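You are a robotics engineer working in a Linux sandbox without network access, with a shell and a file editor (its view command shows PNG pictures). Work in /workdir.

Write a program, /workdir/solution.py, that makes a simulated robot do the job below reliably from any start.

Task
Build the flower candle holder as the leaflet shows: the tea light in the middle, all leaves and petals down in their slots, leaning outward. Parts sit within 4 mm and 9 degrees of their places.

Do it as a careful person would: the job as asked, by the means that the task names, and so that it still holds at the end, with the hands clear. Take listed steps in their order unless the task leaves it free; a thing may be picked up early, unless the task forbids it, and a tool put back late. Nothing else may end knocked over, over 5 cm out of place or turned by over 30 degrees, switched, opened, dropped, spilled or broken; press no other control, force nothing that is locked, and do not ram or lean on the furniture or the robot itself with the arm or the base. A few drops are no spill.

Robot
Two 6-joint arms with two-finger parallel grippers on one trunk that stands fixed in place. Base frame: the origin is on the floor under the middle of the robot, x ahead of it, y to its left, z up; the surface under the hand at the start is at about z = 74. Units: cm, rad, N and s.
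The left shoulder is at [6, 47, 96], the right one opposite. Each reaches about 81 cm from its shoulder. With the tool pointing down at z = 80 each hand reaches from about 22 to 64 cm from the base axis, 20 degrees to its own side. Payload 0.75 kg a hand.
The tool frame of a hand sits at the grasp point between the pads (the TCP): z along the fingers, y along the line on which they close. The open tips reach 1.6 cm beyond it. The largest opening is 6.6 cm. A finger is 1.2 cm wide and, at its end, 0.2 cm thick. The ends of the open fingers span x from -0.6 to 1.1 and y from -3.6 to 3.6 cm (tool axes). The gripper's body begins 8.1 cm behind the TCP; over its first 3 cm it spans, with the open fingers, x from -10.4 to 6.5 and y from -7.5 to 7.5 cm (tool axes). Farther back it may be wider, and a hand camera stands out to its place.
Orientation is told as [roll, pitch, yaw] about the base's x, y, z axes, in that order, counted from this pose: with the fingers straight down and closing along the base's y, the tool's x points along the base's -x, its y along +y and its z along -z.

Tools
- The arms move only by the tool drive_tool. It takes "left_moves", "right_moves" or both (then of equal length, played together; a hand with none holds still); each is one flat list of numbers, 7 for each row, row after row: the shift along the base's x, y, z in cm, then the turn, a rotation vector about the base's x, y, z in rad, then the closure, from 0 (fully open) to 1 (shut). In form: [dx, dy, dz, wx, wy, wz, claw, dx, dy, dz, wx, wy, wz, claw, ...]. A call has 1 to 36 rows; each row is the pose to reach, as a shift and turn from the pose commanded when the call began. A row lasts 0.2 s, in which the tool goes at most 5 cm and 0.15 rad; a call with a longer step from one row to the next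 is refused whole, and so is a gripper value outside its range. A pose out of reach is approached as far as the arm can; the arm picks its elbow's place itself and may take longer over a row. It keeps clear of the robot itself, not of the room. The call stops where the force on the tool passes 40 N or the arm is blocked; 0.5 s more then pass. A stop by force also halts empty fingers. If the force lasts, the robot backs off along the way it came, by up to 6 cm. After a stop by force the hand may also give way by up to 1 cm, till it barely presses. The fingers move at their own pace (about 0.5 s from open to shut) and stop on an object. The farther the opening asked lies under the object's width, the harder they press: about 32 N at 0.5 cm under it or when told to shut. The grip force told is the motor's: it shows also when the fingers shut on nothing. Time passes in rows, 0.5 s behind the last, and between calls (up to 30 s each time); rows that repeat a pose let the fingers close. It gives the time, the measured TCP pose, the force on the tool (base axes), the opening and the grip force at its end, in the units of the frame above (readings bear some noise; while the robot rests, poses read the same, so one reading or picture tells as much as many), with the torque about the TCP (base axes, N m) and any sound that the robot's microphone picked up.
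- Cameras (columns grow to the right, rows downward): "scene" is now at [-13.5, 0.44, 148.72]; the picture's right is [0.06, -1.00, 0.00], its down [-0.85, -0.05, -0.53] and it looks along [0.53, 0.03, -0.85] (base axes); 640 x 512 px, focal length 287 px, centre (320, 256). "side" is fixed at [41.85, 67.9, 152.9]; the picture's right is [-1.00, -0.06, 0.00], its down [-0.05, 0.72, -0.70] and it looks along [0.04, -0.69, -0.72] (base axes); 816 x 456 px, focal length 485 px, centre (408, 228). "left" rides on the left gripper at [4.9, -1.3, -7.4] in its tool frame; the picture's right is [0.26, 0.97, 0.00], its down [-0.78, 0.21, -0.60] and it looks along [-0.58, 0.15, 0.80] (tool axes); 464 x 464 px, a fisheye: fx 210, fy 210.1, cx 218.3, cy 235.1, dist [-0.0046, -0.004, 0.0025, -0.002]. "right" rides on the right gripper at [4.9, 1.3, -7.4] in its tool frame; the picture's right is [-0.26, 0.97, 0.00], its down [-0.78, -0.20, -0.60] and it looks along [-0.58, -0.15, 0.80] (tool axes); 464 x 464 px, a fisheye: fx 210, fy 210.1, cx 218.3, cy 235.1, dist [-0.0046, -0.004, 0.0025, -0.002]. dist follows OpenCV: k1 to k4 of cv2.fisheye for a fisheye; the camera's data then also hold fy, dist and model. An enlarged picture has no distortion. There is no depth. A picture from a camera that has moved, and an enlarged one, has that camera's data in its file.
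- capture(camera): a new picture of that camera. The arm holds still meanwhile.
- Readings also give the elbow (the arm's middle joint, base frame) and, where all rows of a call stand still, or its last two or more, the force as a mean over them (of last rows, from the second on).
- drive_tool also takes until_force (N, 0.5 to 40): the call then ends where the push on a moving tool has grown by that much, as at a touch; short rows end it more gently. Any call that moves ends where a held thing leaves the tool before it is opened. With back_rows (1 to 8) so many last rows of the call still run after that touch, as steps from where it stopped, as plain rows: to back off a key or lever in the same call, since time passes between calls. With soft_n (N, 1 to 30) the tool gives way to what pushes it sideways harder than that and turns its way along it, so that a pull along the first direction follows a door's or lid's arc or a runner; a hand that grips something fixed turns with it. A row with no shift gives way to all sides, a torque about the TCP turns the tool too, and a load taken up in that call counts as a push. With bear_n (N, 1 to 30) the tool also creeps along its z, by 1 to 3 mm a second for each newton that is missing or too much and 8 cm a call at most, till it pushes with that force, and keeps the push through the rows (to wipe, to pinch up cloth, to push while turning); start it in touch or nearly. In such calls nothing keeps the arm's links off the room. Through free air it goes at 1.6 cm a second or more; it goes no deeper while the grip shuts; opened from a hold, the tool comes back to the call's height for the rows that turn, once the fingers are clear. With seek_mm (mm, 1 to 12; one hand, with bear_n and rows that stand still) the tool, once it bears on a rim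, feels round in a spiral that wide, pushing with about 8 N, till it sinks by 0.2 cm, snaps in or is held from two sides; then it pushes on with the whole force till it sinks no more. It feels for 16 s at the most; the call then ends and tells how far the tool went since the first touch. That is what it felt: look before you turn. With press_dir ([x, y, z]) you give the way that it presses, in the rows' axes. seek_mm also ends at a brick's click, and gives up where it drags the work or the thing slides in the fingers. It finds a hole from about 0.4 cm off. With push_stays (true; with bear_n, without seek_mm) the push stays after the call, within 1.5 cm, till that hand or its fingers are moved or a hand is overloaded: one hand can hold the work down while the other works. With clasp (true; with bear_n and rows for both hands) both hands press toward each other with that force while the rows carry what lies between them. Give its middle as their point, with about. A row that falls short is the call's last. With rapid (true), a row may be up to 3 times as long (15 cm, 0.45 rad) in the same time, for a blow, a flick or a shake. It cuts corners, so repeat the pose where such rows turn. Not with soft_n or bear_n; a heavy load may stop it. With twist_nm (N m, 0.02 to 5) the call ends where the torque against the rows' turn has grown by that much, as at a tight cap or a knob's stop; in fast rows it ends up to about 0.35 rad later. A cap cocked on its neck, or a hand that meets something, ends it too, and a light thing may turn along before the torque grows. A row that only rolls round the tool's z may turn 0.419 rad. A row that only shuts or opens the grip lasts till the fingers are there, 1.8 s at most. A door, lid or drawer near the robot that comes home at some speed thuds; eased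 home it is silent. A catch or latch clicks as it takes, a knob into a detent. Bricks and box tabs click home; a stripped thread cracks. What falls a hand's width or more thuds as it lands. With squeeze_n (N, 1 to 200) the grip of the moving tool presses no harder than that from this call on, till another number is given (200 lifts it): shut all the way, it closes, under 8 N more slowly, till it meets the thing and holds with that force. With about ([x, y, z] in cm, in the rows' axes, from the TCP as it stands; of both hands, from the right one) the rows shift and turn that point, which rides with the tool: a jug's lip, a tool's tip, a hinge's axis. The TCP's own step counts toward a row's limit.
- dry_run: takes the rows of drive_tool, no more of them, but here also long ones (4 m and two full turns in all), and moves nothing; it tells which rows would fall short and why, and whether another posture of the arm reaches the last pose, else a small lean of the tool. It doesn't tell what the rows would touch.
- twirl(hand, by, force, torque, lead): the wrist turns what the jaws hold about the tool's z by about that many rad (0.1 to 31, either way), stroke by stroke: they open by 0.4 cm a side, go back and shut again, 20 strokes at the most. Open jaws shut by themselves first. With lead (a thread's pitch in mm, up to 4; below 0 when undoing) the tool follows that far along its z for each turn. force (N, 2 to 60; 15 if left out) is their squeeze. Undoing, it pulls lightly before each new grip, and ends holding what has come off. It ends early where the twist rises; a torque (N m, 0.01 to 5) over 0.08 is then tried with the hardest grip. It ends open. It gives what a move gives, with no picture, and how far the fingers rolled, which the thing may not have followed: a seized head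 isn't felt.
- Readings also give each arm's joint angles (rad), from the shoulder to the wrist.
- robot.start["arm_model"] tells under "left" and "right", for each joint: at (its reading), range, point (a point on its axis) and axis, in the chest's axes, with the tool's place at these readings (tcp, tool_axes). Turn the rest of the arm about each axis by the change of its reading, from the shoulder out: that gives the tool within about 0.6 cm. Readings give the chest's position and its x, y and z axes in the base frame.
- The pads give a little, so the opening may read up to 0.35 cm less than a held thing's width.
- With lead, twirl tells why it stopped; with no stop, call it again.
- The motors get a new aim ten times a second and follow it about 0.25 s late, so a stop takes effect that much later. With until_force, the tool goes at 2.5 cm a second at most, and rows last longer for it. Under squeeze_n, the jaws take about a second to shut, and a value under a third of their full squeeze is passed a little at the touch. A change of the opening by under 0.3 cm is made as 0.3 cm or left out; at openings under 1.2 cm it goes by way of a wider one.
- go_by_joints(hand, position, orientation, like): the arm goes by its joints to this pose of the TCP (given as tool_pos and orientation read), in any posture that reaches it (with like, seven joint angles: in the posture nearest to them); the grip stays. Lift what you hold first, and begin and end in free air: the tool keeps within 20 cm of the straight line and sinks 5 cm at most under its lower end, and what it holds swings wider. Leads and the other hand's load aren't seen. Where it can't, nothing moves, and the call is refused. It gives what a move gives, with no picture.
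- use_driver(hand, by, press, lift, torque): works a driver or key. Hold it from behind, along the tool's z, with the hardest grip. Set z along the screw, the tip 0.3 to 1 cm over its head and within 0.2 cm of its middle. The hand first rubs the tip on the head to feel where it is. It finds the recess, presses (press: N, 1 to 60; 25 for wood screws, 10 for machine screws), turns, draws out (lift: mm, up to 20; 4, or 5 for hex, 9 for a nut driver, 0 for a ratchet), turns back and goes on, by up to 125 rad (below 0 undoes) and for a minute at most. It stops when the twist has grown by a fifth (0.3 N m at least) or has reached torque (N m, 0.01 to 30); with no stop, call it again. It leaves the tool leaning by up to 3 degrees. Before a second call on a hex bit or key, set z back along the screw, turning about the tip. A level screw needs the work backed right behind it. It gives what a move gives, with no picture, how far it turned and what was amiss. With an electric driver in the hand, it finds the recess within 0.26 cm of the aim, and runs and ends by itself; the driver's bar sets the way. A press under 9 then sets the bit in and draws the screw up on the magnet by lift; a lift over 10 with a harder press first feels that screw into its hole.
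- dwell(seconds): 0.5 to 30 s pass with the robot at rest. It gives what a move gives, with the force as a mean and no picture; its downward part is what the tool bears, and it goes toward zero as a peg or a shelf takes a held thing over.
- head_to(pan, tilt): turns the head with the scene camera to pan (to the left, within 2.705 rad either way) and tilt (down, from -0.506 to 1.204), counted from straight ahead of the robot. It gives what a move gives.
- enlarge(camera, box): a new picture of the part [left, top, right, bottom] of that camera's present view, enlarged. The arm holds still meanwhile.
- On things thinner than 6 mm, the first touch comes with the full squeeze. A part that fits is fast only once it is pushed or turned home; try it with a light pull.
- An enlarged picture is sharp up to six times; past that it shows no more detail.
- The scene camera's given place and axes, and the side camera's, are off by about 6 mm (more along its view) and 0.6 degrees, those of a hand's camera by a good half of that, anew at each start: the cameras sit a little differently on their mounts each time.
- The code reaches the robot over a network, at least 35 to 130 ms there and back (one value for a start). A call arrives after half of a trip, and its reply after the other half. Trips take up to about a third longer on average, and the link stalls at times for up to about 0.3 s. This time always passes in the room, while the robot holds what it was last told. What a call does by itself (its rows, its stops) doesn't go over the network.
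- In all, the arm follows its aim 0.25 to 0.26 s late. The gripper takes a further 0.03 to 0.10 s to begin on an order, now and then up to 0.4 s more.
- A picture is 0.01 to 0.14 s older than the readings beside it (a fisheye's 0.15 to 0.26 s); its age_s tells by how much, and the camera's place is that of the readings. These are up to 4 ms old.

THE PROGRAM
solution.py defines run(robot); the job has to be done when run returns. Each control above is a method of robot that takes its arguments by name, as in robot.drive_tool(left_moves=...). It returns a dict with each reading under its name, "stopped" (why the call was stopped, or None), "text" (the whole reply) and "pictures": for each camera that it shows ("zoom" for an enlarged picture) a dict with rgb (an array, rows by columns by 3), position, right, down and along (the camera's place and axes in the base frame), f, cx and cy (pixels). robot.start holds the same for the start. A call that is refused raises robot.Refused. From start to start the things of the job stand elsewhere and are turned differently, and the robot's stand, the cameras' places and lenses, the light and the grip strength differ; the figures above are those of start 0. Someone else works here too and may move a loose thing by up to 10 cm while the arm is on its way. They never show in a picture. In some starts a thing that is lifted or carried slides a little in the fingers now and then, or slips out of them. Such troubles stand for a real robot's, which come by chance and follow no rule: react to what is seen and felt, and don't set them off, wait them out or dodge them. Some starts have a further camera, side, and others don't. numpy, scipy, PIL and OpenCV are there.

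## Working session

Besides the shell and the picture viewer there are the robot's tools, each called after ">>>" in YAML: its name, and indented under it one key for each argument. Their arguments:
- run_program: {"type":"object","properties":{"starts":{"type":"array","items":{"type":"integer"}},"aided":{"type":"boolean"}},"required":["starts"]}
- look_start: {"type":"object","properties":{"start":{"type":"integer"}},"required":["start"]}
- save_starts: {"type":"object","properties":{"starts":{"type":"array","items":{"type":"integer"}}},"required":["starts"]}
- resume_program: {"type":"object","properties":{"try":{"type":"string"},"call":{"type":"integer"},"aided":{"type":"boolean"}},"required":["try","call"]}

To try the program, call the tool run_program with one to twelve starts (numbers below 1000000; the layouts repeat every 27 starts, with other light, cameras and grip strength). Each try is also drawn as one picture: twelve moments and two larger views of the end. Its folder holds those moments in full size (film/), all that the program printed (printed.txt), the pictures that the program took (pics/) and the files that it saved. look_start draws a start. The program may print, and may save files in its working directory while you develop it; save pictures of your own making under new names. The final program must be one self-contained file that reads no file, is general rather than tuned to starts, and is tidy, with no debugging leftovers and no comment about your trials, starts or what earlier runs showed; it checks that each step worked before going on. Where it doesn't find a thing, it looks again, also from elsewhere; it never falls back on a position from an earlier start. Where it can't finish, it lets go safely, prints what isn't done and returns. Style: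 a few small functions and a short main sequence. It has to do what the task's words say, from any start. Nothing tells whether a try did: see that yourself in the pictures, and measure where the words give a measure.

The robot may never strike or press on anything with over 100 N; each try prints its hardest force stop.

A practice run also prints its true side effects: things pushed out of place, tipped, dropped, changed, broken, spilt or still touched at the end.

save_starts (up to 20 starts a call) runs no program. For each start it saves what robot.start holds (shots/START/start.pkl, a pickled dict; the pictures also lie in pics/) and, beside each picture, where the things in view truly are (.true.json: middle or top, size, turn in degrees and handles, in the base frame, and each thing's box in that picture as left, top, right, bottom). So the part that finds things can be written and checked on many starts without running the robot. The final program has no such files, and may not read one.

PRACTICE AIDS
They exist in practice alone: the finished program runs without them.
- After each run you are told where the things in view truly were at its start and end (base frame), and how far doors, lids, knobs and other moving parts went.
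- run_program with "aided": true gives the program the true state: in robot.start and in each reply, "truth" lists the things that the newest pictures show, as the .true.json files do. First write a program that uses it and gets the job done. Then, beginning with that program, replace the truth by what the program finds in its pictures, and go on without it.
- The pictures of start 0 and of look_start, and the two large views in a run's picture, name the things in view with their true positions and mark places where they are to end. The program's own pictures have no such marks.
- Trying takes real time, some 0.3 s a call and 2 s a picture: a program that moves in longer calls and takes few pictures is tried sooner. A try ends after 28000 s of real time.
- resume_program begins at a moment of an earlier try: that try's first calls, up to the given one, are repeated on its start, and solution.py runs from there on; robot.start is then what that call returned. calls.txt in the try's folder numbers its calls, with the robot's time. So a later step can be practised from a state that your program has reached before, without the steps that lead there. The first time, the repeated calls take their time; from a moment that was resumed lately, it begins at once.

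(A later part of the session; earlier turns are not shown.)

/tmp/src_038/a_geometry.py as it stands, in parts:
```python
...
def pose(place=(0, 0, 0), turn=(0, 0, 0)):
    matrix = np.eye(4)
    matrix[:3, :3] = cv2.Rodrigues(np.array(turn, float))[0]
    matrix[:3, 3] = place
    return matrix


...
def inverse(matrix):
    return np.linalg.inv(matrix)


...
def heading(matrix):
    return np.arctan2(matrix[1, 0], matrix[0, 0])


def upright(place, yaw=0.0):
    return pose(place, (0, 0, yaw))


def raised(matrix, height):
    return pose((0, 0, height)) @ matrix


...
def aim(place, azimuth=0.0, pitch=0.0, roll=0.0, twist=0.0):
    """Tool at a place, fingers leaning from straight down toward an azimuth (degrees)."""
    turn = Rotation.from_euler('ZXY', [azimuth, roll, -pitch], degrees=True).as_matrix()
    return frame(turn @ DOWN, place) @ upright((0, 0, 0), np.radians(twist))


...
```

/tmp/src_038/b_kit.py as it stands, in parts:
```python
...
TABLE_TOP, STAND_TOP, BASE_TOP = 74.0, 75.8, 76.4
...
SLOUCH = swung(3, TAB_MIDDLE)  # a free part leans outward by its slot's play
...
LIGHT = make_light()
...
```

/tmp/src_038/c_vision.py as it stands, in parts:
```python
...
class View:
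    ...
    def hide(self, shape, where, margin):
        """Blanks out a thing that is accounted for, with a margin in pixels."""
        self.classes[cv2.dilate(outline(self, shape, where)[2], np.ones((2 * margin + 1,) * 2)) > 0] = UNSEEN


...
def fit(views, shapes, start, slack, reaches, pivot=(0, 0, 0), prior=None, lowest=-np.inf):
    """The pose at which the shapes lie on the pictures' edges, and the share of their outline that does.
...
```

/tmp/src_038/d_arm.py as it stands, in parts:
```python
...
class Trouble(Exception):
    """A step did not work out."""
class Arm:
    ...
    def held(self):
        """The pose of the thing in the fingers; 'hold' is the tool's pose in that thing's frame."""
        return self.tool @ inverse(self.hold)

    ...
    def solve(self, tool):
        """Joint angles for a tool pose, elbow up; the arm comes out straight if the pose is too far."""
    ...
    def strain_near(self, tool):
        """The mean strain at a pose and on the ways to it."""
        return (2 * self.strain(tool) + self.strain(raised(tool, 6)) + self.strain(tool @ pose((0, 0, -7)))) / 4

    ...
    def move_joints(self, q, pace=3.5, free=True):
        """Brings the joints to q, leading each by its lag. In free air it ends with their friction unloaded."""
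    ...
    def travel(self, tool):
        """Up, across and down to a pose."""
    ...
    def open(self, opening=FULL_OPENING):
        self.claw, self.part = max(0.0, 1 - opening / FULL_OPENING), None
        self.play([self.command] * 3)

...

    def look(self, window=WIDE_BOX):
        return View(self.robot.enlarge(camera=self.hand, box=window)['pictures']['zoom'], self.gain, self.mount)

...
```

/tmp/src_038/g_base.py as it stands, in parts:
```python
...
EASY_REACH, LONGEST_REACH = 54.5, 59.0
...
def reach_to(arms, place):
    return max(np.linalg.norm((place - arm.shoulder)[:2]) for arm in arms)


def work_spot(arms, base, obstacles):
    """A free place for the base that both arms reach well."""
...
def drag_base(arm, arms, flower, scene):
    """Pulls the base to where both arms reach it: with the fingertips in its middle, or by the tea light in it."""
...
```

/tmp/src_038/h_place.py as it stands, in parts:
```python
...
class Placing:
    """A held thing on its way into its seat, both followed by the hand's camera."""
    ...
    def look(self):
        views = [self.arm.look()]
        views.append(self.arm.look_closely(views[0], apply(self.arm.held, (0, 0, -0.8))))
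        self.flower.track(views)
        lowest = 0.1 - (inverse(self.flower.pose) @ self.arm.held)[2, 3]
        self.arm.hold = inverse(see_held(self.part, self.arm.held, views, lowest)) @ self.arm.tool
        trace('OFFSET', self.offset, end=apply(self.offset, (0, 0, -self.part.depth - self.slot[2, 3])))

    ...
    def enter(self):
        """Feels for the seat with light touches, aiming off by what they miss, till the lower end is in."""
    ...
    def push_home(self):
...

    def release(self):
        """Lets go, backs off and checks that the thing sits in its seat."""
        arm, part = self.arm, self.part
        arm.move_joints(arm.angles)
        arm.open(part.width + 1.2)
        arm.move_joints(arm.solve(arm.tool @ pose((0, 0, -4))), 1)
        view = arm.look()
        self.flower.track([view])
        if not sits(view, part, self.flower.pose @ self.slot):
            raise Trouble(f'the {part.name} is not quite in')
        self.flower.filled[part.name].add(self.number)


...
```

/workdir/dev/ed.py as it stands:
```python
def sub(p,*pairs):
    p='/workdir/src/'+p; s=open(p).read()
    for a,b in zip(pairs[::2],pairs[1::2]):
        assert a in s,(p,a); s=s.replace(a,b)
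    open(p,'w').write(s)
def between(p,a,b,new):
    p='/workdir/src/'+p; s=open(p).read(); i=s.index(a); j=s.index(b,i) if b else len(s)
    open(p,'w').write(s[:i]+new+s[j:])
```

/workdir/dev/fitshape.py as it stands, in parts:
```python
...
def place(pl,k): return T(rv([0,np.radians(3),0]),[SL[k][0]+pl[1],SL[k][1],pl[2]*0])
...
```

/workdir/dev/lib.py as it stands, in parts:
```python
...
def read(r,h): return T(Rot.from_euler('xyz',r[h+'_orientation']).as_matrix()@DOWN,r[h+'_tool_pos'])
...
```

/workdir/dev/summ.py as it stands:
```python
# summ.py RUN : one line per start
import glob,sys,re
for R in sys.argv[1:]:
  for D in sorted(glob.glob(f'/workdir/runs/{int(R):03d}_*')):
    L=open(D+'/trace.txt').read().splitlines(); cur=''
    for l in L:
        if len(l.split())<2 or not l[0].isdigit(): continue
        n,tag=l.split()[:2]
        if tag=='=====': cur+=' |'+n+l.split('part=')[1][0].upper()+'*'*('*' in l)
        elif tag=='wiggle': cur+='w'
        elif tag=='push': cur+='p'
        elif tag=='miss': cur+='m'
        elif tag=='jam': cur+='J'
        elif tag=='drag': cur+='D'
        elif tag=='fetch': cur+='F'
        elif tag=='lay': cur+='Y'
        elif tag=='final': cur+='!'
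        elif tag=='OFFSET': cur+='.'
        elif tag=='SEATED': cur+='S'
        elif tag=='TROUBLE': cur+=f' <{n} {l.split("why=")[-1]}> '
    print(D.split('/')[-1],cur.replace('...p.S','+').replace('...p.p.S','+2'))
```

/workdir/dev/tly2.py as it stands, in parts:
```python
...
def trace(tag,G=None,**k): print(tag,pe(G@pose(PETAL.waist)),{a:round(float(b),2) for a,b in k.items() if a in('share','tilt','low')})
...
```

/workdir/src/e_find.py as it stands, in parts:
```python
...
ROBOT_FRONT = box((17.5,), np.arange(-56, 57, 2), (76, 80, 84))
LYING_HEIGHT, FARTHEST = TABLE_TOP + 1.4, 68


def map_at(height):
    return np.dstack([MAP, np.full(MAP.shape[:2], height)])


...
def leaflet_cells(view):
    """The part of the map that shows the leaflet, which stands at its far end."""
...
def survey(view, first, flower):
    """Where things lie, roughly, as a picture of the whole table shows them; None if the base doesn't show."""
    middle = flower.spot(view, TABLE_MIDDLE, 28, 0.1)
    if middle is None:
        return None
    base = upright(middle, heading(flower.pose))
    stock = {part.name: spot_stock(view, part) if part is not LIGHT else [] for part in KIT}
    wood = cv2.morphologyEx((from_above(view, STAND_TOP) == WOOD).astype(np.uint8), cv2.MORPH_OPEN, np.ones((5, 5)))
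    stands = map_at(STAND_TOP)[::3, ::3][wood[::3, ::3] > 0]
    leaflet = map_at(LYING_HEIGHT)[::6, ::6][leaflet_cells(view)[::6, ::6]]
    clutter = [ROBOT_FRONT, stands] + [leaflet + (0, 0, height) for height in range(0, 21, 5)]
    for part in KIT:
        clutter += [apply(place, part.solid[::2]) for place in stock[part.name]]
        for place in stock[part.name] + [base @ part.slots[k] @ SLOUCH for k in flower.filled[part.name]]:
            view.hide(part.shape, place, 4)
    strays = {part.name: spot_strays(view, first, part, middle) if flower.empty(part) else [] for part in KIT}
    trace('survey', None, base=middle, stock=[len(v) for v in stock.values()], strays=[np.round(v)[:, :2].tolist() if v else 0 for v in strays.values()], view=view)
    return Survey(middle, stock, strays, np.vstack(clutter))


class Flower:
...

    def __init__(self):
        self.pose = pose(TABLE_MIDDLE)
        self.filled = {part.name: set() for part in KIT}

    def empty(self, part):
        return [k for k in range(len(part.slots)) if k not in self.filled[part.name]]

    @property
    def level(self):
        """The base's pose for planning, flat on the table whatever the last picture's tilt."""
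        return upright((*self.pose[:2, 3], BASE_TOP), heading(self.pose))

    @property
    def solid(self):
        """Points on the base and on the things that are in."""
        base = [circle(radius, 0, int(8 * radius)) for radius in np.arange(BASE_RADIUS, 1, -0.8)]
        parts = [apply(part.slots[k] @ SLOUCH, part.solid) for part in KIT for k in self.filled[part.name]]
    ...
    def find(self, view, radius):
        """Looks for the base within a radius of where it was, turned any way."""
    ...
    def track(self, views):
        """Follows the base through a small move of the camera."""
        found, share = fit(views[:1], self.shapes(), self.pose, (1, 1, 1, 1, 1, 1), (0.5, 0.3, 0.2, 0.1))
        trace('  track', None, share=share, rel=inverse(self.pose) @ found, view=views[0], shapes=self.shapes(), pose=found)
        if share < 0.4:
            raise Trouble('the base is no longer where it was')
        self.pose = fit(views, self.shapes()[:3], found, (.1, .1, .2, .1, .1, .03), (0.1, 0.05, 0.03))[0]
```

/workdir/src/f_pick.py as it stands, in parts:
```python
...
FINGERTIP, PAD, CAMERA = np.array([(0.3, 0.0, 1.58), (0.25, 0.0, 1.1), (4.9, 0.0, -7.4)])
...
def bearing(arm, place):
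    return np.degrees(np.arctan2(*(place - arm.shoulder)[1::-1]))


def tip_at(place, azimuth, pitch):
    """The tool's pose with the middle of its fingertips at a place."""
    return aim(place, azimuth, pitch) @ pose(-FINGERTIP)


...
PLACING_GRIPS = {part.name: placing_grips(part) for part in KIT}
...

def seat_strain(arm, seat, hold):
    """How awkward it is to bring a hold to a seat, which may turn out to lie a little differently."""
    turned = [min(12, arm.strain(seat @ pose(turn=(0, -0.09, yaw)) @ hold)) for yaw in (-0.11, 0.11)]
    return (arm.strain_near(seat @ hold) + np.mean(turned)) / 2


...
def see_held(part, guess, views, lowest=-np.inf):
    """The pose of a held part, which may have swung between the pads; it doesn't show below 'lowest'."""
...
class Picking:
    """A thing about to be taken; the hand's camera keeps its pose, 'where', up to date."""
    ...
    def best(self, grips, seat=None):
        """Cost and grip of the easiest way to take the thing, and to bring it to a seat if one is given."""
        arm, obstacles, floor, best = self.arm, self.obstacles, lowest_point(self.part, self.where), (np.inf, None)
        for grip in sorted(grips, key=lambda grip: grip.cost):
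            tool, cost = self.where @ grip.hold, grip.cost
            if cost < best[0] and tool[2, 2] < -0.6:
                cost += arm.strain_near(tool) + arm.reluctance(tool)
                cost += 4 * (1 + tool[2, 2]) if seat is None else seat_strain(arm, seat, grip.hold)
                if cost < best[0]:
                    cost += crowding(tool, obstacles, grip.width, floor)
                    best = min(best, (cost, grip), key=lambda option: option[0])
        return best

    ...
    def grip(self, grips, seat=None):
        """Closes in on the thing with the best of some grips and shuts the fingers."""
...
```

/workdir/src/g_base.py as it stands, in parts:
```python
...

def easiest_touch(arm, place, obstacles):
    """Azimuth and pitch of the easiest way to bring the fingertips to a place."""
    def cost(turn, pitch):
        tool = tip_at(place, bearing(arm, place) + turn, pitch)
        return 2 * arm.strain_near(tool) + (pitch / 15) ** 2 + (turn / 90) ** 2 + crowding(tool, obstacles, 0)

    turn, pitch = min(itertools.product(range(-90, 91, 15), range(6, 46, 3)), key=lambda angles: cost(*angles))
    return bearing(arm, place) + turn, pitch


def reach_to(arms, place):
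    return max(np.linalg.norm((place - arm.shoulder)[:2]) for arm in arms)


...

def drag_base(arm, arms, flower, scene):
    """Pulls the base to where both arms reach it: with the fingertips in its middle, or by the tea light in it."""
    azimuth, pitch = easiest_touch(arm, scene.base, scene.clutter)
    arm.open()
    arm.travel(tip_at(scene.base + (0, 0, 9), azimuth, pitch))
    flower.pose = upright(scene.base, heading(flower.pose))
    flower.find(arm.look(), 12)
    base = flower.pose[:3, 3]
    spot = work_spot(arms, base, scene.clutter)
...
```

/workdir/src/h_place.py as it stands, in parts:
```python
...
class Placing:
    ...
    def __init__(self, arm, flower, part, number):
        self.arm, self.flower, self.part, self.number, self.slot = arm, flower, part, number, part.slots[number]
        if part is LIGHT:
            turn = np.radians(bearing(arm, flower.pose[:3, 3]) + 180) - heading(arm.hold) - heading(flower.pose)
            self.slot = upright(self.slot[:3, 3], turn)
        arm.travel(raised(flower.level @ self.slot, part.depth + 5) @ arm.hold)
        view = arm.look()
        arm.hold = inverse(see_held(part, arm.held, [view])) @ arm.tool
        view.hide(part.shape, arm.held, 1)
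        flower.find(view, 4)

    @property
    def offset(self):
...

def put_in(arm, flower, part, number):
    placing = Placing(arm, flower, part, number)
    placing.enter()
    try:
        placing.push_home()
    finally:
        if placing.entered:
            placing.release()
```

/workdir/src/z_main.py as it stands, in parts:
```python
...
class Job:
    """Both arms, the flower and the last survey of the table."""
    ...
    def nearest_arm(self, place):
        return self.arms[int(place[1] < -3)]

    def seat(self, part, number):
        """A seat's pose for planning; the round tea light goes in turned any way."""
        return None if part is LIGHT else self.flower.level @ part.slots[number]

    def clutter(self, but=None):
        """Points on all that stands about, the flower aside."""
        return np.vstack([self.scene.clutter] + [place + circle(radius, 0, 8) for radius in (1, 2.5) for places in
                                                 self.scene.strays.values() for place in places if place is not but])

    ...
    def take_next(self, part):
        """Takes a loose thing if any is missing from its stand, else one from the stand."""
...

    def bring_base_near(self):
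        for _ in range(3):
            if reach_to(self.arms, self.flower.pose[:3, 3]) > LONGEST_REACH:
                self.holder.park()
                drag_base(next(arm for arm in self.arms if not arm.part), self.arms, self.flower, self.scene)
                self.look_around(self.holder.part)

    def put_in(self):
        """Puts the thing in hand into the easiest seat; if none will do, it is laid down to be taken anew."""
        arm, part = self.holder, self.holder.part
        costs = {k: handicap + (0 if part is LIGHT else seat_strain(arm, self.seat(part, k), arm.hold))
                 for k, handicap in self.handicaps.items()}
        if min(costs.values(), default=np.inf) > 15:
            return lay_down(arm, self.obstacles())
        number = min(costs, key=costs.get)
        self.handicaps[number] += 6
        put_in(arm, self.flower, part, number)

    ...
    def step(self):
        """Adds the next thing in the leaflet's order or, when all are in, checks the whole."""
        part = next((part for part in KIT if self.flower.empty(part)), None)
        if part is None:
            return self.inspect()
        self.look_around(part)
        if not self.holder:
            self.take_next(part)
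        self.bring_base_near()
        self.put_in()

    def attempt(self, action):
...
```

```bash
cd /workdir; rm -rf /tmp/src_040; cp -r src /tmp/src_040; cd dev; cat > _e.py <<'EOF'
from ed import *
import os
sub('e_find.py',
'leaflet = map_at(LYING_HEIGHT)[::6, ::6][leaflet_cells(view)[::6, ::6]]','leaflet = map_at(TABLE_TOP)[::6, ::6][(leaflet_cells(view) & leaflet_cells(first))[::6, ::6]]',
'[leaflet + (0, 0, height) for height in range(0, 21, 5)]','[leaflet + height * LEAFLET_SLOPE for height in range(1, 23, 3)]',
'LYING_HEIGHT, FARTHEST = TABLE_TOP + 1.4, 68','LYING_HEIGHT, FARTHEST = TABLE_TOP + 1.4, 68\nLEAFLET_SLOPE = np.array([0.45, 0.0, 1.0])')
sub('f_pick.py',
'''def seat_strain(arm, seat, hold):
    """How awkward it is to bring a hold to a seat, which may turn out to lie a little differently."""
''','''def facing(arm, seat, hold):
    """The round tea light's seat, turned so that the hand points away from its shoulder."""
    return upright(seat[:3, 3], np.radians(bearing(arm, seat[:3, 3]) + 180) - heading(hold))


def seat_strain(arm, part, seat, hold):
    """How awkward it is to bring a hold to a seat, which may turn out to lie a little differently."""
    seat = facing(arm, seat, hold) if part is LIGHT else seat
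''','seat_strain(arm, seat, grip.hold)','seat_strain(arm, self.part, seat, grip.hold)')
between('h_place.py','        self.arm, self.flower, self.part, self.number, self.slot =','    @property\n    def offset','''        self.arm, self.flower, self.part, self.number, self.slot = arm, flower, part, number, part.slots[number]
        if part is LIGHT:
            self.slot = inverse(flower.level) @ facing(arm, flower.level @ self.slot, arm.hold)

    def find_base(self):
        view = self.arm.look()
        self.arm.hold = inverse(see_held(self.part, self.arm.held, [view])) @ self.arm.tool
        view.hide(self.part.shape, self.arm.held, 1)
        self.flower.find(view, 4)

''')
between('h_place.py','def put_in(arm',None,'''def put_in(arm, flower, part, number):
    placing = Placing(arm, flower, part, number)
    arm.travel(raised(flower.level @ placing.slot, part.depth + 5) @ arm.hold)
    placing.find_base()
    placing.enter()
    try:
        placing.push_home()
    finally:
        if placing.entered:
            placing.release()
''')
s=open('/workdir/src/g_base.py').read(); os.remove('/workdir/src/g_base.py')
i=s.index('def easiest_touch'); j=s.index('def reach_to'); k=s.index('def drag_base')
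open('/workdir/src/i_base.py','w').write(s[:i]+s[j:k]+'''def drag_base(arm, arms, flower, clutter):
    """Pulls the base by the tea light in it, under a slight pressure, to where both arms reach it."""
    Picking(arm, flower, clutter, LIGHT, flower.level @ LIGHT.slots[0]).grip(PLACING_GRIPS[LIGHT.name])
    flower.filled[LIGHT.name].clear()
    start, base = arm.tool, flower.pose
    way = work_spot(arms, base[:3, 3], clutter) - base[:3, 3]
    trace('drag', None, base=base[:3, 3], way=way, hand=arm.hand)
    for share in np.linspace(0, 1, int(np.linalg.norm(way) / 3) + 3):
        arm.move_joints(arm.solve(pose(way * share - (0, 0, 1)) @ start), 0.7, free=False)
        trace('  dragging', None, off=(arm.tool - start)[:3, 3] - way * share, width=arm.opening)
    arm.move_joints(arm.angles)
    flower.pose = pose((arm.tool - start)[:3, 3]) @ base
    placing = Placing(arm, flower, LIGHT, 0)
    placing.find_base()
    trace('  dragged', placing.offset)
    if not placing.entered:
        raise Trouble('the tea light has come out of the base')
    placing.release()
''')
os.rename('/workdir/src/i_stray.py','/workdir/src/j_stray.py')
between('z_main.py','    def seat(self','    def clutter(','''    def seat(self, part, number):
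        return self.flower.level @ part.slots[number]

''')
between('z_main.py','    def bring_base_near','    def put_in(','')
sub('z_main.py','handicap + (0 if part is LIGHT else seat_strain(arm, self.seat(part, k), arm.hold))','handicap + seat_strain(arm, part, self.seat(part, k), arm.hold)',
'''        if not self.holder:
            self.take_next(part)
        self.bring_base_near()
        self.put_in()
''','''        base = self.flower.pose[:3, 3]
        if part is not LIGHT and reach_to(self.arms, base) > LONGEST_REACH:
            arm = self.nearest_arm(base) if not self.holder else self.arms[self.holder is self.arms[0]]
            return drag_base(arm, self.arms, self.flower, self.clutter())
        if not self.holder:
            self.take_next(part)
        self.put_in()
''')
EOF
python _e.py; cd ..; grep -n "tip_at\|easiest" src/*; cat > dev/e_light0.py <<'EOF'

_tn=Job.take_next
def _tn_light(s,part):
    if part is not LIGHT: s.done=True; raise Trouble('enough')
    _tn(s,part)
Job.take_next=_tn_light
MOST_SETBACKS=8
SNAP=1
EOF
sh dev/mk.sh e_light0.py
```

```text
src/f_pick.py:16:def tip_at(place, azimuth, pitch):
src/f_pick.py:35:                     tip_at((0, 0, 0.5 * np.sin(np.radians(pitch)) - 0.8), turn, pitch), part.width)
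src/f_pick.py:145:        """Cost and grip of the easiest way to take the thing, and to bring it to a seat if one is given."""
src/z_main.py:78:        """Takes the part nearest to the robot, for the slot that leaves the easiest moves for all."""
src/z_main.py:130:        """Puts the thing in hand into the easiest seat; if none will do, it is laid down to be taken anew."""
```

```bash
cd /workdir/dev; cat > _e.py <<'EOF'
from ed import *
between('h_place.py','    def release(self):',None,'''
def check_seated(view, flower, part, number):
    """Counts a seat as filled if the picture shows its thing down in it."""
    seat = flower.pose @ part.slots[number]
    where, share = fit([view], [part.shape], seat @ SLOUCH, (2, 3, 1, .02, .02, .5), (.6, .4, .3, .2, .1, .05),
                       TAB_MIDDLE, lowest=0.3 - part.slots[number][2, 3])
    off = inverse(seat) @ where
    trace('SEATED', off, share=share, view=view, shapes=[part.shape], pose=where)
    if share < 0.6 or off[2, 3] > 0.3 or off[2, 2] < np.cos(np.radians(8)):
        raise Trouble(f'the {part.name} is not quite in')
    flower.filled[part.name].add(number)


def put_in(arm, flower, part, number):
    placing = Placing(arm, flower, part, number)
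    placing.enter()
    try:
        placing.push_home()
    finally:
        if placing.entered:
            arm.release(part.width)
            view = arm.look()
            flower.track([view])
            check_seated(view, flower, part, number)
''')
between('h_place.py','        self.arm, self.flower, self.part, self.number, self.slot =','    @property\n    def offset','''        self.arm, self.flower, self.part, self.slot = arm, flower, part, part.slots[number]
        if part is LIGHT:
            self.slot = inverse(flower.level) @ facing(arm, flower.level @ self.slot, arm.hold)
        arm.travel(raised(flower.level @ self.slot, part.depth + 5) @ arm.hold)
        view = arm.look()
        arm.hold = inverse(see_held(part, arm.held, [view])) @ arm.tool
        view.hide(part.shape, arm.held, 1)
        flower.find(view, 4)

''')
sub('d_arm.py','''    def look(self, window''','''    def release(self, width):
        """Stops pressing, lets go of a thing and backs off."""
        self.move_joints(self.angles)
        self.open(width + 1.2)
        self.move_joints(self.solve(self.tool @ pose((0, 0, -4))), 1)

    def look(self, window''')
between('i_base.py','def drag_base',None,'''def drag_base(arm, arms, flower, clutter):
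    """Pulls the base by the tea light in it, under a slight pressure, to where both arms reach it."""
    Picking(arm, flower, clutter, LIGHT, flower.level @ LIGHT.slots[0]).grip(PLACING_GRIPS[LIGHT.name])
    start, base = arm.tool, np.r_[arm.held[:2, 3], BASE_TOP]
    way = work_spot(arms, base, clutter) - base
    trace('drag', None, base=base, way=way, hand=arm.hand)
    try:
        for share in np.linspace(0, 1, int(np.linalg.norm(way) / 3) + 3):
            arm.move_joints(arm.solve(pose(way * share - (0, 0, 1)) @ start), 0.7, free=False)
            trace('  dragging', None, off=(arm.tool - start)[:3, 3] - way * share, width=arm.opening)
    finally:
        flower.pose = upright(base + (arm.tool - start)[:3, 3], heading(flower.pose))
        flower.filled[LIGHT.name].clear()
        arm.release(LIGHT.width)
    view = arm.look()
    flower.find(view, 4)
    check_seated(view, flower, LIGHT, 0)
''')
sub('f_pick.py','''def tip_at(place, azimuth, pitch):
    """The tool's pose with the middle of its fingertips at a place."""
    return aim(place, azimuth, pitch) @ pose(-FINGERTIP)


''','','tip_at((0, 0, 0.5 * np.sin(np.radians(pitch)) - 0.8), turn, pitch), part.width)','aim((0, 0, 0.5 * np.sin(np.radians(pitch)) - 0.8), turn, pitch) @ pose(-FINGERTIP), part.width)')
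EOF
python _e.py; cd ..; sh dev/mk.sh e_light0.py
```

```text
(no output)
```

>>> run_program:
  starts: [16,14,13,1]
  aided: true

```text
start 16: the program ran to its end; ended at 235 s after 149 calls; force stops 0; side effects: none; picture: runs/041_start16/film.png
truly, at the start (base frame, cm): flower base middle [54.9, -0.8, 75.2], turned -87.0 degrees; yellow tea light middle [37.1, 10.9, 74.7], turned -79.0 degrees; clay leaf middle [48.0, 39.5, 77.0], turned -125.0 degrees; clay leaf middle [43.4, 33.0, 77.0], turned -125.0 degrees; clay leaf middle [38.7, 26.4, 77.0], turned -125.0 degrees; clay leaf middle [53.0, 31.1, 77.0], turned -125.0 degrees; clay leaf middle [48.4, 24.5, 77.0], turned -125.0 degrees; clay petal middle [43.0, -15.9, 77.8], turned -87.0 degrees; clay petal middle [43.3, -23.9, 77.9], turned -87.0 degrees; clay petal middle [43.7, -31.9, 77.8], turned -87.0 degrees; clay petal middle [52.1, -19.5, 77.8], turned -87.0 degrees; clay petal middle [52.5, -27.5, 77.8], turned -87.0 degrees; leaf stand middle [45.2, 31.7, 74.9], turned -125.0 degrees; petal stand middle [45.7, -23.8, 74.9], turned -87.0 degrees; leaflet middle [76.7, 27.4, 87.3], turned -90.0 degrees
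truly, at the end (base frame, cm): flower base middle [33.6, -1.2, 75.2], turned -92.0 degrees; yellow tea light middle [33.6, -1.2, 76.4], turned 53.0 degrees; clay leaf middle [48.0, 39.5, 77.0], turned -125.0 degrees; clay leaf middle [43.4, 33.0, 77.0], turned -125.0 degrees; clay leaf middle [38.7, 26.4, 77.0], turned -125.0 degrees; clay leaf middle [53.0, 31.1, 77.0], turned -125.0 degrees; clay leaf middle [48.4, 24.5, 77.0], turned -125.0 degrees; clay petal middle [43.0, -15.9, 77.8], turned -87.0 degrees; clay petal middle [43.3, -23.9, 77.9], turned -87.0 degrees; clay petal middle [43.7, -31.9, 77.8], turned -87.0 degrees; clay petal middle [52.1, -19.5, 77.8], turned -87.0 degrees; clay petal middle [52.5, -27.5, 77.8], turned -87.0 degrees; leaf stand middle [45.2, 31.7, 74.9], turned -125.0 degrees; petal stand middle [45.7, -23.8, 74.9], turned -87.0 degrees
calls 149 pictures 38 clock [235.2] cpu 8

start 14: the program ran to its end; ended at 148 s after 103 calls; force stops 0; side effects: none; picture: runs/041_start14/film.png
truly, at the start (base frame, cm): flower base middle [54.1, -0.1, 75.2], turned -80.0 degrees; yellow tea light middle [36.5, 6.2, 74.7], turned -53.0 degrees; clay leaf middle [41.7, 37.6, 77.0], turned -118.0 degrees; clay leaf middle [37.9, 30.6, 77.0], turned -118.0 degrees; clay leaf middle [34.1, 23.5, 77.0], turned -118.0 degrees; clay leaf middle [47.7, 29.8, 77.0], turned -118.0 degrees; clay leaf middle [43.9, 22.8, 77.0], turned -118.0 degrees; clay petal middle [36.6, -10.0, 77.8], turned -104.0 degrees; clay petal middle [34.6, -17.8, 77.9], turned -104.0 degrees; clay petal middle [32.6, -25.6, 77.8], turned -104.0 degrees; clay petal middle [44.3, -16.1, 77.8], turned -104.0 degrees; clay petal middle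 [42.4, -23.9, 77.8], turned -104.0 degrees; petal stand middle [36.9, -18.4, 74.9], turned -104.0 degrees; leaf stand middle [39.9, 29.5, 74.9], turned -118.0 degrees
truly, at the end (base frame, cm): flower base middle [31.5, 2.4, 75.2], turned -72.0 degrees; yellow tea light middle [31.4, 2.3, 76.4], turned -73.0 degrees; clay leaf middle [41.7, 37.6, 77.0], turned -118.0 degrees; clay leaf middle [37.9, 30.6, 77.0], turned -118.0 degrees; clay leaf middle [34.1, 23.5, 77.0], turned -118.0 degrees; clay leaf middle [47.7, 29.8, 77.0], turned -118.0 degrees; clay leaf middle [43.9, 22.8, 77.0], turned -118.0 degrees; clay petal middle [36.6, -10.0, 77.8], turned -104.0 degrees; clay petal middle [34.6, -17.8, 77.9], turned -104.0 degrees; clay petal middle [32.6, -25.6, 77.8], turned -104.0 degrees; clay petal middle [44.3, -16.1, 77.8], turned -104.0 degrees; clay petal middle [42.4, -23.9, 77.8], turned -104.0 degrees; leaf stand middle [39.9, 29.5, 74.9], turned -118.0 degrees; petal stand middle [36.9, -18.4, 74.9], turned -104.0 degrees
calls 103 pictures 29 clock [147.9] cpu 5

start 13: the program ran to its end; ended at 164 s after 110 calls; force stops 0; side effects: none; picture: runs/041_start13/film.png
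truly, at the start (base frame, cm): flower base middle [47.2, 0.4, 75.2], turned -110.0 degrees; yellow tea light middle [32.7, -0.3, 74.7], turned -81.0 degrees; clay leaf middle [47.9, 38.3, 77.0], turned -106.0 degrees; clay leaf middle [45.7, 30.6, 77.0], turned -106.0 degrees; clay leaf middle [43.6, 22.9, 77.0], turned -106.0 degrees; clay leaf middle [55.5, 32.0, 77.0], turned -106.0 degrees; clay leaf middle [53.3, 24.3, 77.0], turned -106.0 degrees; clay petal middle [41.8, -21.8, 77.8], turned -56.0 degrees; clay petal middle [46.2, -28.4, 77.9], turned -56.0 degrees; clay petal middle [50.7, -35.0, 77.8], turned -56.0 degrees; clay petal middle [51.5, -20.1, 77.8], turned -56.0 degrees; clay petal middle [55.9, -26.7, 77.8], turned -56.0 degrees; leaf stand middle [47.9, 30.0, 74.9], turned -106.0 degrees; petal stand middle [48.2, -27.1, 74.9], turned -56.0 degrees
truly, at the end (base frame, cm): flower base middle [33.7, -1.2, 75.2], turned -109.0 degrees; yellow tea light middle [33.6, -1.1, 76.4], turned -72.0 degrees; clay leaf middle [47.9, 38.3, 77.0], turned -106.0 degrees; clay leaf middle [45.7, 30.6, 77.0], turned -106.0 degrees; clay leaf middle [43.6, 22.9, 77.0], turned -106.0 degrees; clay leaf middle [55.5, 32.0, 77.0], turned -106.0 degrees; clay leaf middle [53.3, 24.3, 77.0], turned -106.0 degrees; clay petal middle [41.8, -21.8, 77.8], turned -56.0 degrees; clay petal middle [46.2, -28.4, 77.9], turned -56.0 degrees; clay petal middle [50.7, -35.0, 77.8], turned -56.0 degrees; clay petal middle [51.5, -20.1, 77.8], turned -56.0 degrees; clay petal middle [55.9, -26.7, 77.8], turned -56.0 degrees; leaf stand middle [47.9, 30.0, 74.9], turned -106.0 degrees; petal stand middle [48.2, -27.1, 74.9], turned -56.0 degrees
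calls 110 pictures 32 clock [164.5] cpu 6

start 1: the program ran to its end; ended at 255 s after 161 calls; force stops 0; side effects: none; picture: runs/041_start1/film.png
truly, at the start (base frame, cm): flower base middle [52.8, 2.5, 75.2], turned -89.0 degrees; yellow tea light middle [40.3, 4.6, 74.7], turned -90.0 degrees; clay leaf middle [54.3, 33.2, 77.0], turned -81.0 degrees; clay leaf middle [55.5, 25.3, 77.0], turned -81.0 degrees; clay leaf middle [56.7, 17.4, 77.0], turned -81.0 degrees; clay leaf middle [63.8, 30.6, 77.0], turned -81.0 degrees; clay leaf middle [65.0, 22.7, 77.0], turned -81.0 degrees; clay petal middle [45.3, -8.6, 77.8], turned -100.0 degrees; clay petal middle [43.9, -16.5, 77.9], turned -100.0 degrees; clay petal middle [42.5, -24.4, 77.8], turned -100.0 degrees; clay petal middle [53.4, -14.1, 77.8], turned -100.0 degrees; clay petal middle [52.1, -22.0, 77.8], turned -100.0 degrees; leaf stand middle [57.7, 25.6, 74.9], turned -81.0 degrees; petal stand middle [46.2, -16.9, 74.9], turned -100.0 degrees
truly, at the end (base frame, cm): flower base middle [32.5, -0.7, 75.2], turned -87.0 degrees; yellow tea light middle [32.4, -0.7, 76.4], turned -50.0 degrees; clay leaf middle [54.3, 33.2, 77.0], turned -81.0 degrees; clay leaf middle [55.5, 25.3, 77.0], turned -81.0 degrees; clay leaf middle [56.7, 17.4, 77.0], turned -81.0 degrees; clay leaf middle [63.8, 30.6, 77.0], turned -81.0 degrees; clay leaf middle [65.0, 22.7, 77.0], turned -81.0 degrees; clay petal middle [45.3, -8.6, 77.8], turned -100.0 degrees; clay petal middle [43.9, -16.5, 77.9], turned -100.0 degrees; clay petal middle [42.5, -24.4, 77.8], turned -100.0 degrees; clay petal middle [53.4, -14.1, 77.8], turned -100.0 degrees; clay petal middle [52.1, -22.0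, 77.8], turned -100.0 degrees; leaf stand middle [57.7, 25.6, 74.9], turned -81.0 degrees; petal stand middle [46.2, -16.9, 74.9], turned -100.0 degrees
calls 161 pictures 45 clock [254.5] cpu 8
```

```bash
cd /workdir; python dev/summ.py 41; grep -v "track\|held\|  flower" runs/041_start16/trace.txt | cut -c1-170;  grep -v "track\|held\|  flower\|dragging" runs/041_start1/trace.txt | cut -c1-170
```

```text
041_start1  |20T*...w.m <51 left arm cannot reach [53.   2.8 79.7]> Y |80T*...w.p.SDS <157 enough> 
041_start13  |20T* <35 left arm cannot reach [47.8  0.9 80.7]> ...m..w.p.SDS <106 enough> 
041_start14  |20T*...m..p.SDS <99 enough> 
041_start16  |20T* <37 left arm cannot reach [55.  -0.3 81.4]> Y |67T*...m..w.pS <106 left arm cannot reach [55.  -0.1 78.6]> DS <145 enough> 
16 survey  base=[54.25 -0.5  76.4 ] stock=[0, 5, 5] strays=[[[37.0, 11.0]], 0, 0]
20 lying [36.93 11.07 75.95] [ -2.5   0.2 -80. ] share=1.00 tilt=2.32 roll=-1.92 low=74.23
20 =====  part=tea light* cost=3.13 number=0 ready=True hand=left
25 loose [36.56 11.48 75.91] [ -2.4   1.3 -49.3] share=1.00 moved=[-0.37  0.41 -0.04]
25 plan  cost=3.17 hand=left width=3.80 lean=21.09 slope=22.63 roll=11.73 flip=False crowd=0
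27 loose [36.88 11.45 75.88] [ -2.6   0.9 -49.2] share=1.00 moved=[ 0.32 -0.03 -0.03]
29 loose [37.08 11.51 75.77] [ -2.3   0.8 -49.3] share=1.00 moved=[ 0.21  0.06 -0.11]
31 loose [37.09 11.51 75.79] [ -2.2   0.9 -49.3] share=1.00 moved=[0.01 0.01 0.02]
31 grip [-0.12 -0.04 -0.01] [ 0.1 -0.2  0.1]
32 shut  width=3.67
32 out  shift=[0. 0. 0.] cost=0.00 straight=0.00
37 base [54.95 -0.82 77.35] [-2.5  2.7  4.8] share=0.95 moved=[-0.79 -1.85  1.13] yaw=0.00
37 TROUBLE  why=left arm cannot reach [55.  -0.3 81.4]
43 survey  base=[54.25 -0.5  76.4 ] stock=[0, 5, 5] strays=[0, 0, 0]
43 lay [31. 12. 74.] [ 0.  0. 45.] lean=20.55 steps=1 first=20.55 last=20.55 rest=0
46   down  depth=0.25 lag=0.08 force=1.30
47   down  depth=0.50 lag=0.04 force=1.00
48   down  depth=0.75 lag=-0.01 force=2.00
49   down  depth=1.00 lag=-0.07 force=1.30
50   down  depth=1.25 lag=0.01 force=1.30
51   down  depth=1.50 lag=-0.08 force=2.40
52   down  depth=1.75 lag=0.14 force=5.20
53   down  depth=2.00 lag=0.38 force=8.40
55 snap 
55   laid  z=0.25 snap=None
63 survey  base=[54.25 -0.5  76.4 ] stock=[0, 5, 5] strays=[[[31.0, 12.0]], 0, 0]
67 lying [31.27 11.79 75.95] [-1.   1.9  0. ] share=1.00 tilt=2.10 roll=-0.97 low=74.24
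67 =====  part=tea light* cost=3.75 number=0 ready=True hand=left
72 loose [31.82 11.91 76.45] [ -1.8   1.2 -54.3] share=1.00 moved=[0.55 0.12 0.49]
72 plan  cost=3.66 hand=left width=3.80 lean=23.81 slope=27.90 roll=-13.12 flip=False crowd=0
74 loose [31.87 11.96 76.23] [ -2.2   1.6 -54.3] share=0.98 moved=[ 0.04  0.05 -0.22]
76 loose [31.93 12.09 76.08] [ -1.9   1.4 -54.3] share=1.00 moved=[ 0.06  0.13 -0.15]
76 grip [-0.07 -0.1   0.06] [ 0.4  0.1 -0.4]
77 shut  width=3.71
77 out  shift=[0. 0. 0.] cost=0.00 straight=0.00
82 base [54.87 -0.64 76.62] [-2.2  2.8  4.9] share=0.93 moved=[-0.22  0.05 -0.63] yaw=2.00
85 OFFSET [-0.01  0.05  2.56] [ 0.2 -0.1 -0.2] end=[-0.01  0.05  0.91]
88 OFFSET [ 0.09 -0.01  1.55] [ 0.  -0.1  0.2] end=[ 0.1  -0.01 -0.1 ]
91 OFFSET [ 0.25 -0.1   0.71] [-0.2 -0.6  0.2] end=[ 0.26 -0.1  -0.94]
91 miss 
95 OFFSET [ 0.12 -0.11  1.93] [-0.4 -0.6 -0.1] end=[ 0.14 -0.13  0.28]
98 OFFSET [ 0.12 -0.02  0.68] [-0.2 -0.9 -0.1] end=[ 0.14 -0.03 -0.97]
98 wiggle 
102 OFFSET [-0.25  0.11  0.04] [-0.6 -2.1 -0.2] end=[-0.19  0.09 -1.61]
102 push  force=1
106 SEATED [-0.03  0.03 -0.18] [-1.4 -1.5  0.1] share=0.90
106 TROUBLE  why=left arm cannot reach [55.  -0.1 78.6]
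112 survey  base=[54.25 -0.5  76.4 ] stock=[0, 5, 5] strays=[0, 0, 0]
116 loose [54.75 -0.37 77.75] [ -3.4   1.6 -44.1] share=1.00 moved=[-0.37  0.25  0.4 ]
116 plan  cost=11.14 hand=left width=3.80 lean=26.20 slope=26.05 roll=6.75 flip=False crowd=7.10
118 loose [54.85 -0.45 77.42] [ -3.4   1.5 -44.1] share=1.00 moved=[ 0.11 -0.08 -0.33]
120 loose [55.03 -0.33 77.49] [ -3.2   1.5 -44.1] share=0.99 moved=[0.17 0.12 0.07]
122 loose [54.99 -0.37 77.5 ] [ -3.6   1.8 -44.1] share=1.00 moved=[-0.03 -0.04  0.01]
124 loose [54.93 -0.31 77.3 ] [ -3.6   1.9 -44.1] share=1.00 moved=[-0.06  0.06 -0.19]
124 grip [-0.32 -0.14 -0.25] [ 0.1 -0.4 -0.1]
125 shut  width=3.71
125 drag  base=[54.93 -0.31 76.4 ] way=[-21.93   0.31   0.  ] hand=left
126   dragging  off=[ 0.27 -0.22 -0.09] width=3.71
127   dragging  off=[ 0.57  0.03 -0.09] width=3.71
128   dragging  off=[ 0.59  0.08 -0.08] width=3.71
129   dragging  off=[ 0.61  0.09 -0.1 ] width=3.71
130   dragging  off=[ 0.58  0.   -0.1 ] width=3.71
131   dragging  off=[ 0.7  -0.02 -0.1 ] width=3.71
132   dragging  off=[ 0.66 -0.14 -0.11] width=3.71
133   dragging  off=[ 0.67 -0.17 -0.11] width=3.71
134   dragging  off=[ 0.7  -0.26 -0.1 ] width=3.71
135   dragging  off=[ 0.68 -0.31 -0.11] width=3.71
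139 base [33.7  -0.58 76.43] [-1.5  2.8  1.3] share=0.98 moved=[ 0.01 -0.27  0.14] yaw=-2.00
139 SEATED [-0.04 -0.01 -0.14] [-0.3 -1.3  0.1] share=0.90
145 survey  base=[33.   -0.75 76.4 ] stock=[0, 5, 5] strays=[0, 0, 0]
145 TROUBLE  why=enough
16 survey  base=[52.75  2.75 76.4 ] stock=[0, 5, 5] strays=[[[41.0, 5.0]], 0, 0]
20 lying [40.04  5.   75.93] [ -0.3   1.4 -80. ] share=1.00 tilt=1.33 roll=-1.08 low=74.24
20 =====  part=tea light* cost=1.25 number=0 ready=True hand=left
25 loose [39.96  5.12 75.97] [ -2.2   1.5 -51. ] share=1.00 moved=[-0.08  0.13  0.04]
25 plan  cost=1.25 hand=left width=3.80 lean=15.00 slope=14.80 roll=0.00 flip=False crowd=0
27 loose [40.16  5.05 75.79] [ -2.   1. -51.] share=1.00 moved=[ 0.2  -0.08 -0.18]
29 loose [40.21  5.1  75.67] [ -1.7   0.7 -51. ] share=1.00 moved=[ 0.05  0.05 -0.12]
31 loose [40.23  5.08 75.63] [ -1.5   0.3 -51. ] share=1.00 moved=[ 0.02 -0.02 -0.05]
31 grip [ 0.   -0.12 -0.04] [0.3 0.4 0.2]
32 shut  width=3.68
32 out  shift=[0. 0. 0.] cost=0.00 straight=0.00
37 base [52.71  2.62 76.37] [-0.6  1.5  1.6] share=0.92 moved=[-0.27 -0.41  0.12] yaw=2.00
40 OFFSET [0.02 0.04 2.09] [ 0.6  0.1 -0. ] end=[0.01 0.06 0.44]
43 OFFSET [-0.02  0.06  1.19] [ 0.3  0.8 -0.1] end=[-0.05  0.07 -0.46]
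46 OFFSET [-0.05 -0.09  0.68] [-0.4 -0.7 -0.1] end=[-0.03 -0.1  -0.97]
46 wiggle 
50 OFFSET [ 0.01 -0.13  0.66] [-0.4 -3.5 -0.6] end=[ 0.11 -0.14 -0.98]
50 miss 
51 TROUBLE  why=left arm cannot reach [53.   2.8 79.7]
57 survey  base=[53.   2.5 76.4] stock=[0, 5, 5] strays=[0, 0, 0]
57 lay [40. 44. 74.] [ 0.  0. 60.] lean=12.69 steps=1 first=12.69 last=12.69 rest=0
60   down  depth=0.25 lag=-0.07 force=2.30
61   down  depth=0.50 lag=0.01 force=2.10
62   down  depth=0.75 lag=-0.08 force=2.40
63   down  depth=1.00 lag=-0.08 force=1.40
64   down  depth=1.25 lag=-0.11 force=1.00
65   down  depth=1.50 lag=-0.07 force=2.10
66   down  depth=1.75 lag=0.15 force=9.10
68 snap 
68   laid  z=0.01 snap=None
76 survey  base=[53.   2.5 76.4] stock=[0, 5, 5] strays=[[[40.0, 45.0]], 0, 0]
80 lying [40.05 44.02 76.07] [ -0.3   1.9 120. ] share=1.00 tilt=1.63 roll=1.24 low=74.36
80 =====  part=tea light* cost=1.69 number=0 ready=True hand=left
85 loose [39.84 43.89 76.15] [-1.5 -0.  -5. ] share=1.00 moved=[-0.21 -0.13  0.08]
85 plan  cost=1.73 hand=left width=3.80 lean=13.06 slope=14.39 roll=7.44 flip=False crowd=0
87 loose [39.89 44.14 75.87] [-0.9  0.  -5. ] share=1.00 moved=[ 0.06  0.25 -0.28]
89 loose [40.15 44.27 75.63] [-0.6 -0.7 -5. ] share=1.00 moved=[ 0.26  0.13 -0.24]
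91 loose [40.23 44.34 75.68] [-0.4 -0.6 -5. ] share=1.00 moved=[0.08 0.07 0.05]
91 grip [0.05 0.01 0.04] [-0.   0.  -0.1]
92 shut  width=3.68
92 out  shift=[0. 0. 0.] cost=0.00 straight=0.00
97 base [52.76  2.52 76.34] [-0.6  1.5  2. ] share=0.93 moved=[-0.13 -0.08 -0.04] yaw=0.00
100 OFFSET [ 0.19 -0.06  2.59] [ 0.8  0.  -0. ] end=[ 0.19 -0.04  0.94]
103 OFFSET [0.02 0.05 1.32] [ 0.2  0.1 -0.1] end=[ 0.02  0.05 -0.33]
106 OFFSET [-0.11 -0.08  0.48] [ 1.6 -4.6  0. ] end=[ 0.02 -0.04 -1.17]
106 wiggle 
110 OFFSET [-0.16 -0.1  -0.01] [-0.8 -0.2 -0.3] end=[-0.16 -0.13 -1.66]
110 push  force=1
114 OFFSET [-0.04 -0.02 -0.05] [ 0.5 -0.4 -0.2] end=[-0.03 -0.01 -1.7 ]
118 SEATED [-0.02  0.01 -0.05] [-0.6 -0.9  0. ] share=1.00
124 survey  base=[53.    2.25 76.4 ] stock=[0, 5, 5] strays=[0, 0, 0]
128 loose [52.85  2.39 77.27] [ -1.3   1.1 -43.5] share=1.00 moved=[-0.1  -0.01 -0.08]
128 plan  cost=10.12 hand=left width=3.80 lean=18.39 slope=19.77 roll=10.32 flip=False crowd=7.54
130 loose [52.95  2.43 77.21] [ -1.2   1.2 -43.5] share=1.00 moved=[ 0.09  0.04 -0.06]
132 loose [53.1   2.45 77.27] [ -1.2   1.1 -43.5] share=0.99 moved=[0.16 0.02 0.06]
134 loose [53.08  2.48 77.13] [ -1.2   0.9 -43.5] share=0.99 moved=[-0.02  0.03 -0.13]
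136 loose [53.1   2.5  77.15] [ -1.2   0.9 -43.5] share=1.00 moved=[0.01 0.01 0.02]
136 grip [ 0.17 -0.13 -0.01] [-0.1  0.1 -0. ]
137 shut  width=3.68
137 drag  base=[53.1  2.5 76.4] way=[-21.1  -2.5   0. ] hand=left
151 base [32.58 -0.27 76.17] [0.  1.1 4.5] share=0.99 moved=[ 0.02 -0.05 -0.17] yaw=0.00
151 SEATED [-0.04 -0.03 -0.17] [ 0.2 -1.2 -0. ] share=0.93
157 survey  base=[32.25 -0.75 76.4 ] stock=[0, 5, 5] strays=[0, 0, 0]
157 TROUBLE  why=enough
```

```bash
cd /workdir/dev; cat > _e.py <<'EOF'
from ed import *
sub('f_pick.py','''    seat = facing(arm, seat, hold) if part is LIGHT else seat
''','''    if part is LIGHT:
        return arm.strain_near(pose((seat[:3, 3] - arm.shoulder) * (0.035, 0.035, 0)) @ facing(arm, seat, hold) @ hold)
''')
EOF
python _e.py; cd ..; sh dev/mk.sh e_light0.py
```

```text
(no output)
```

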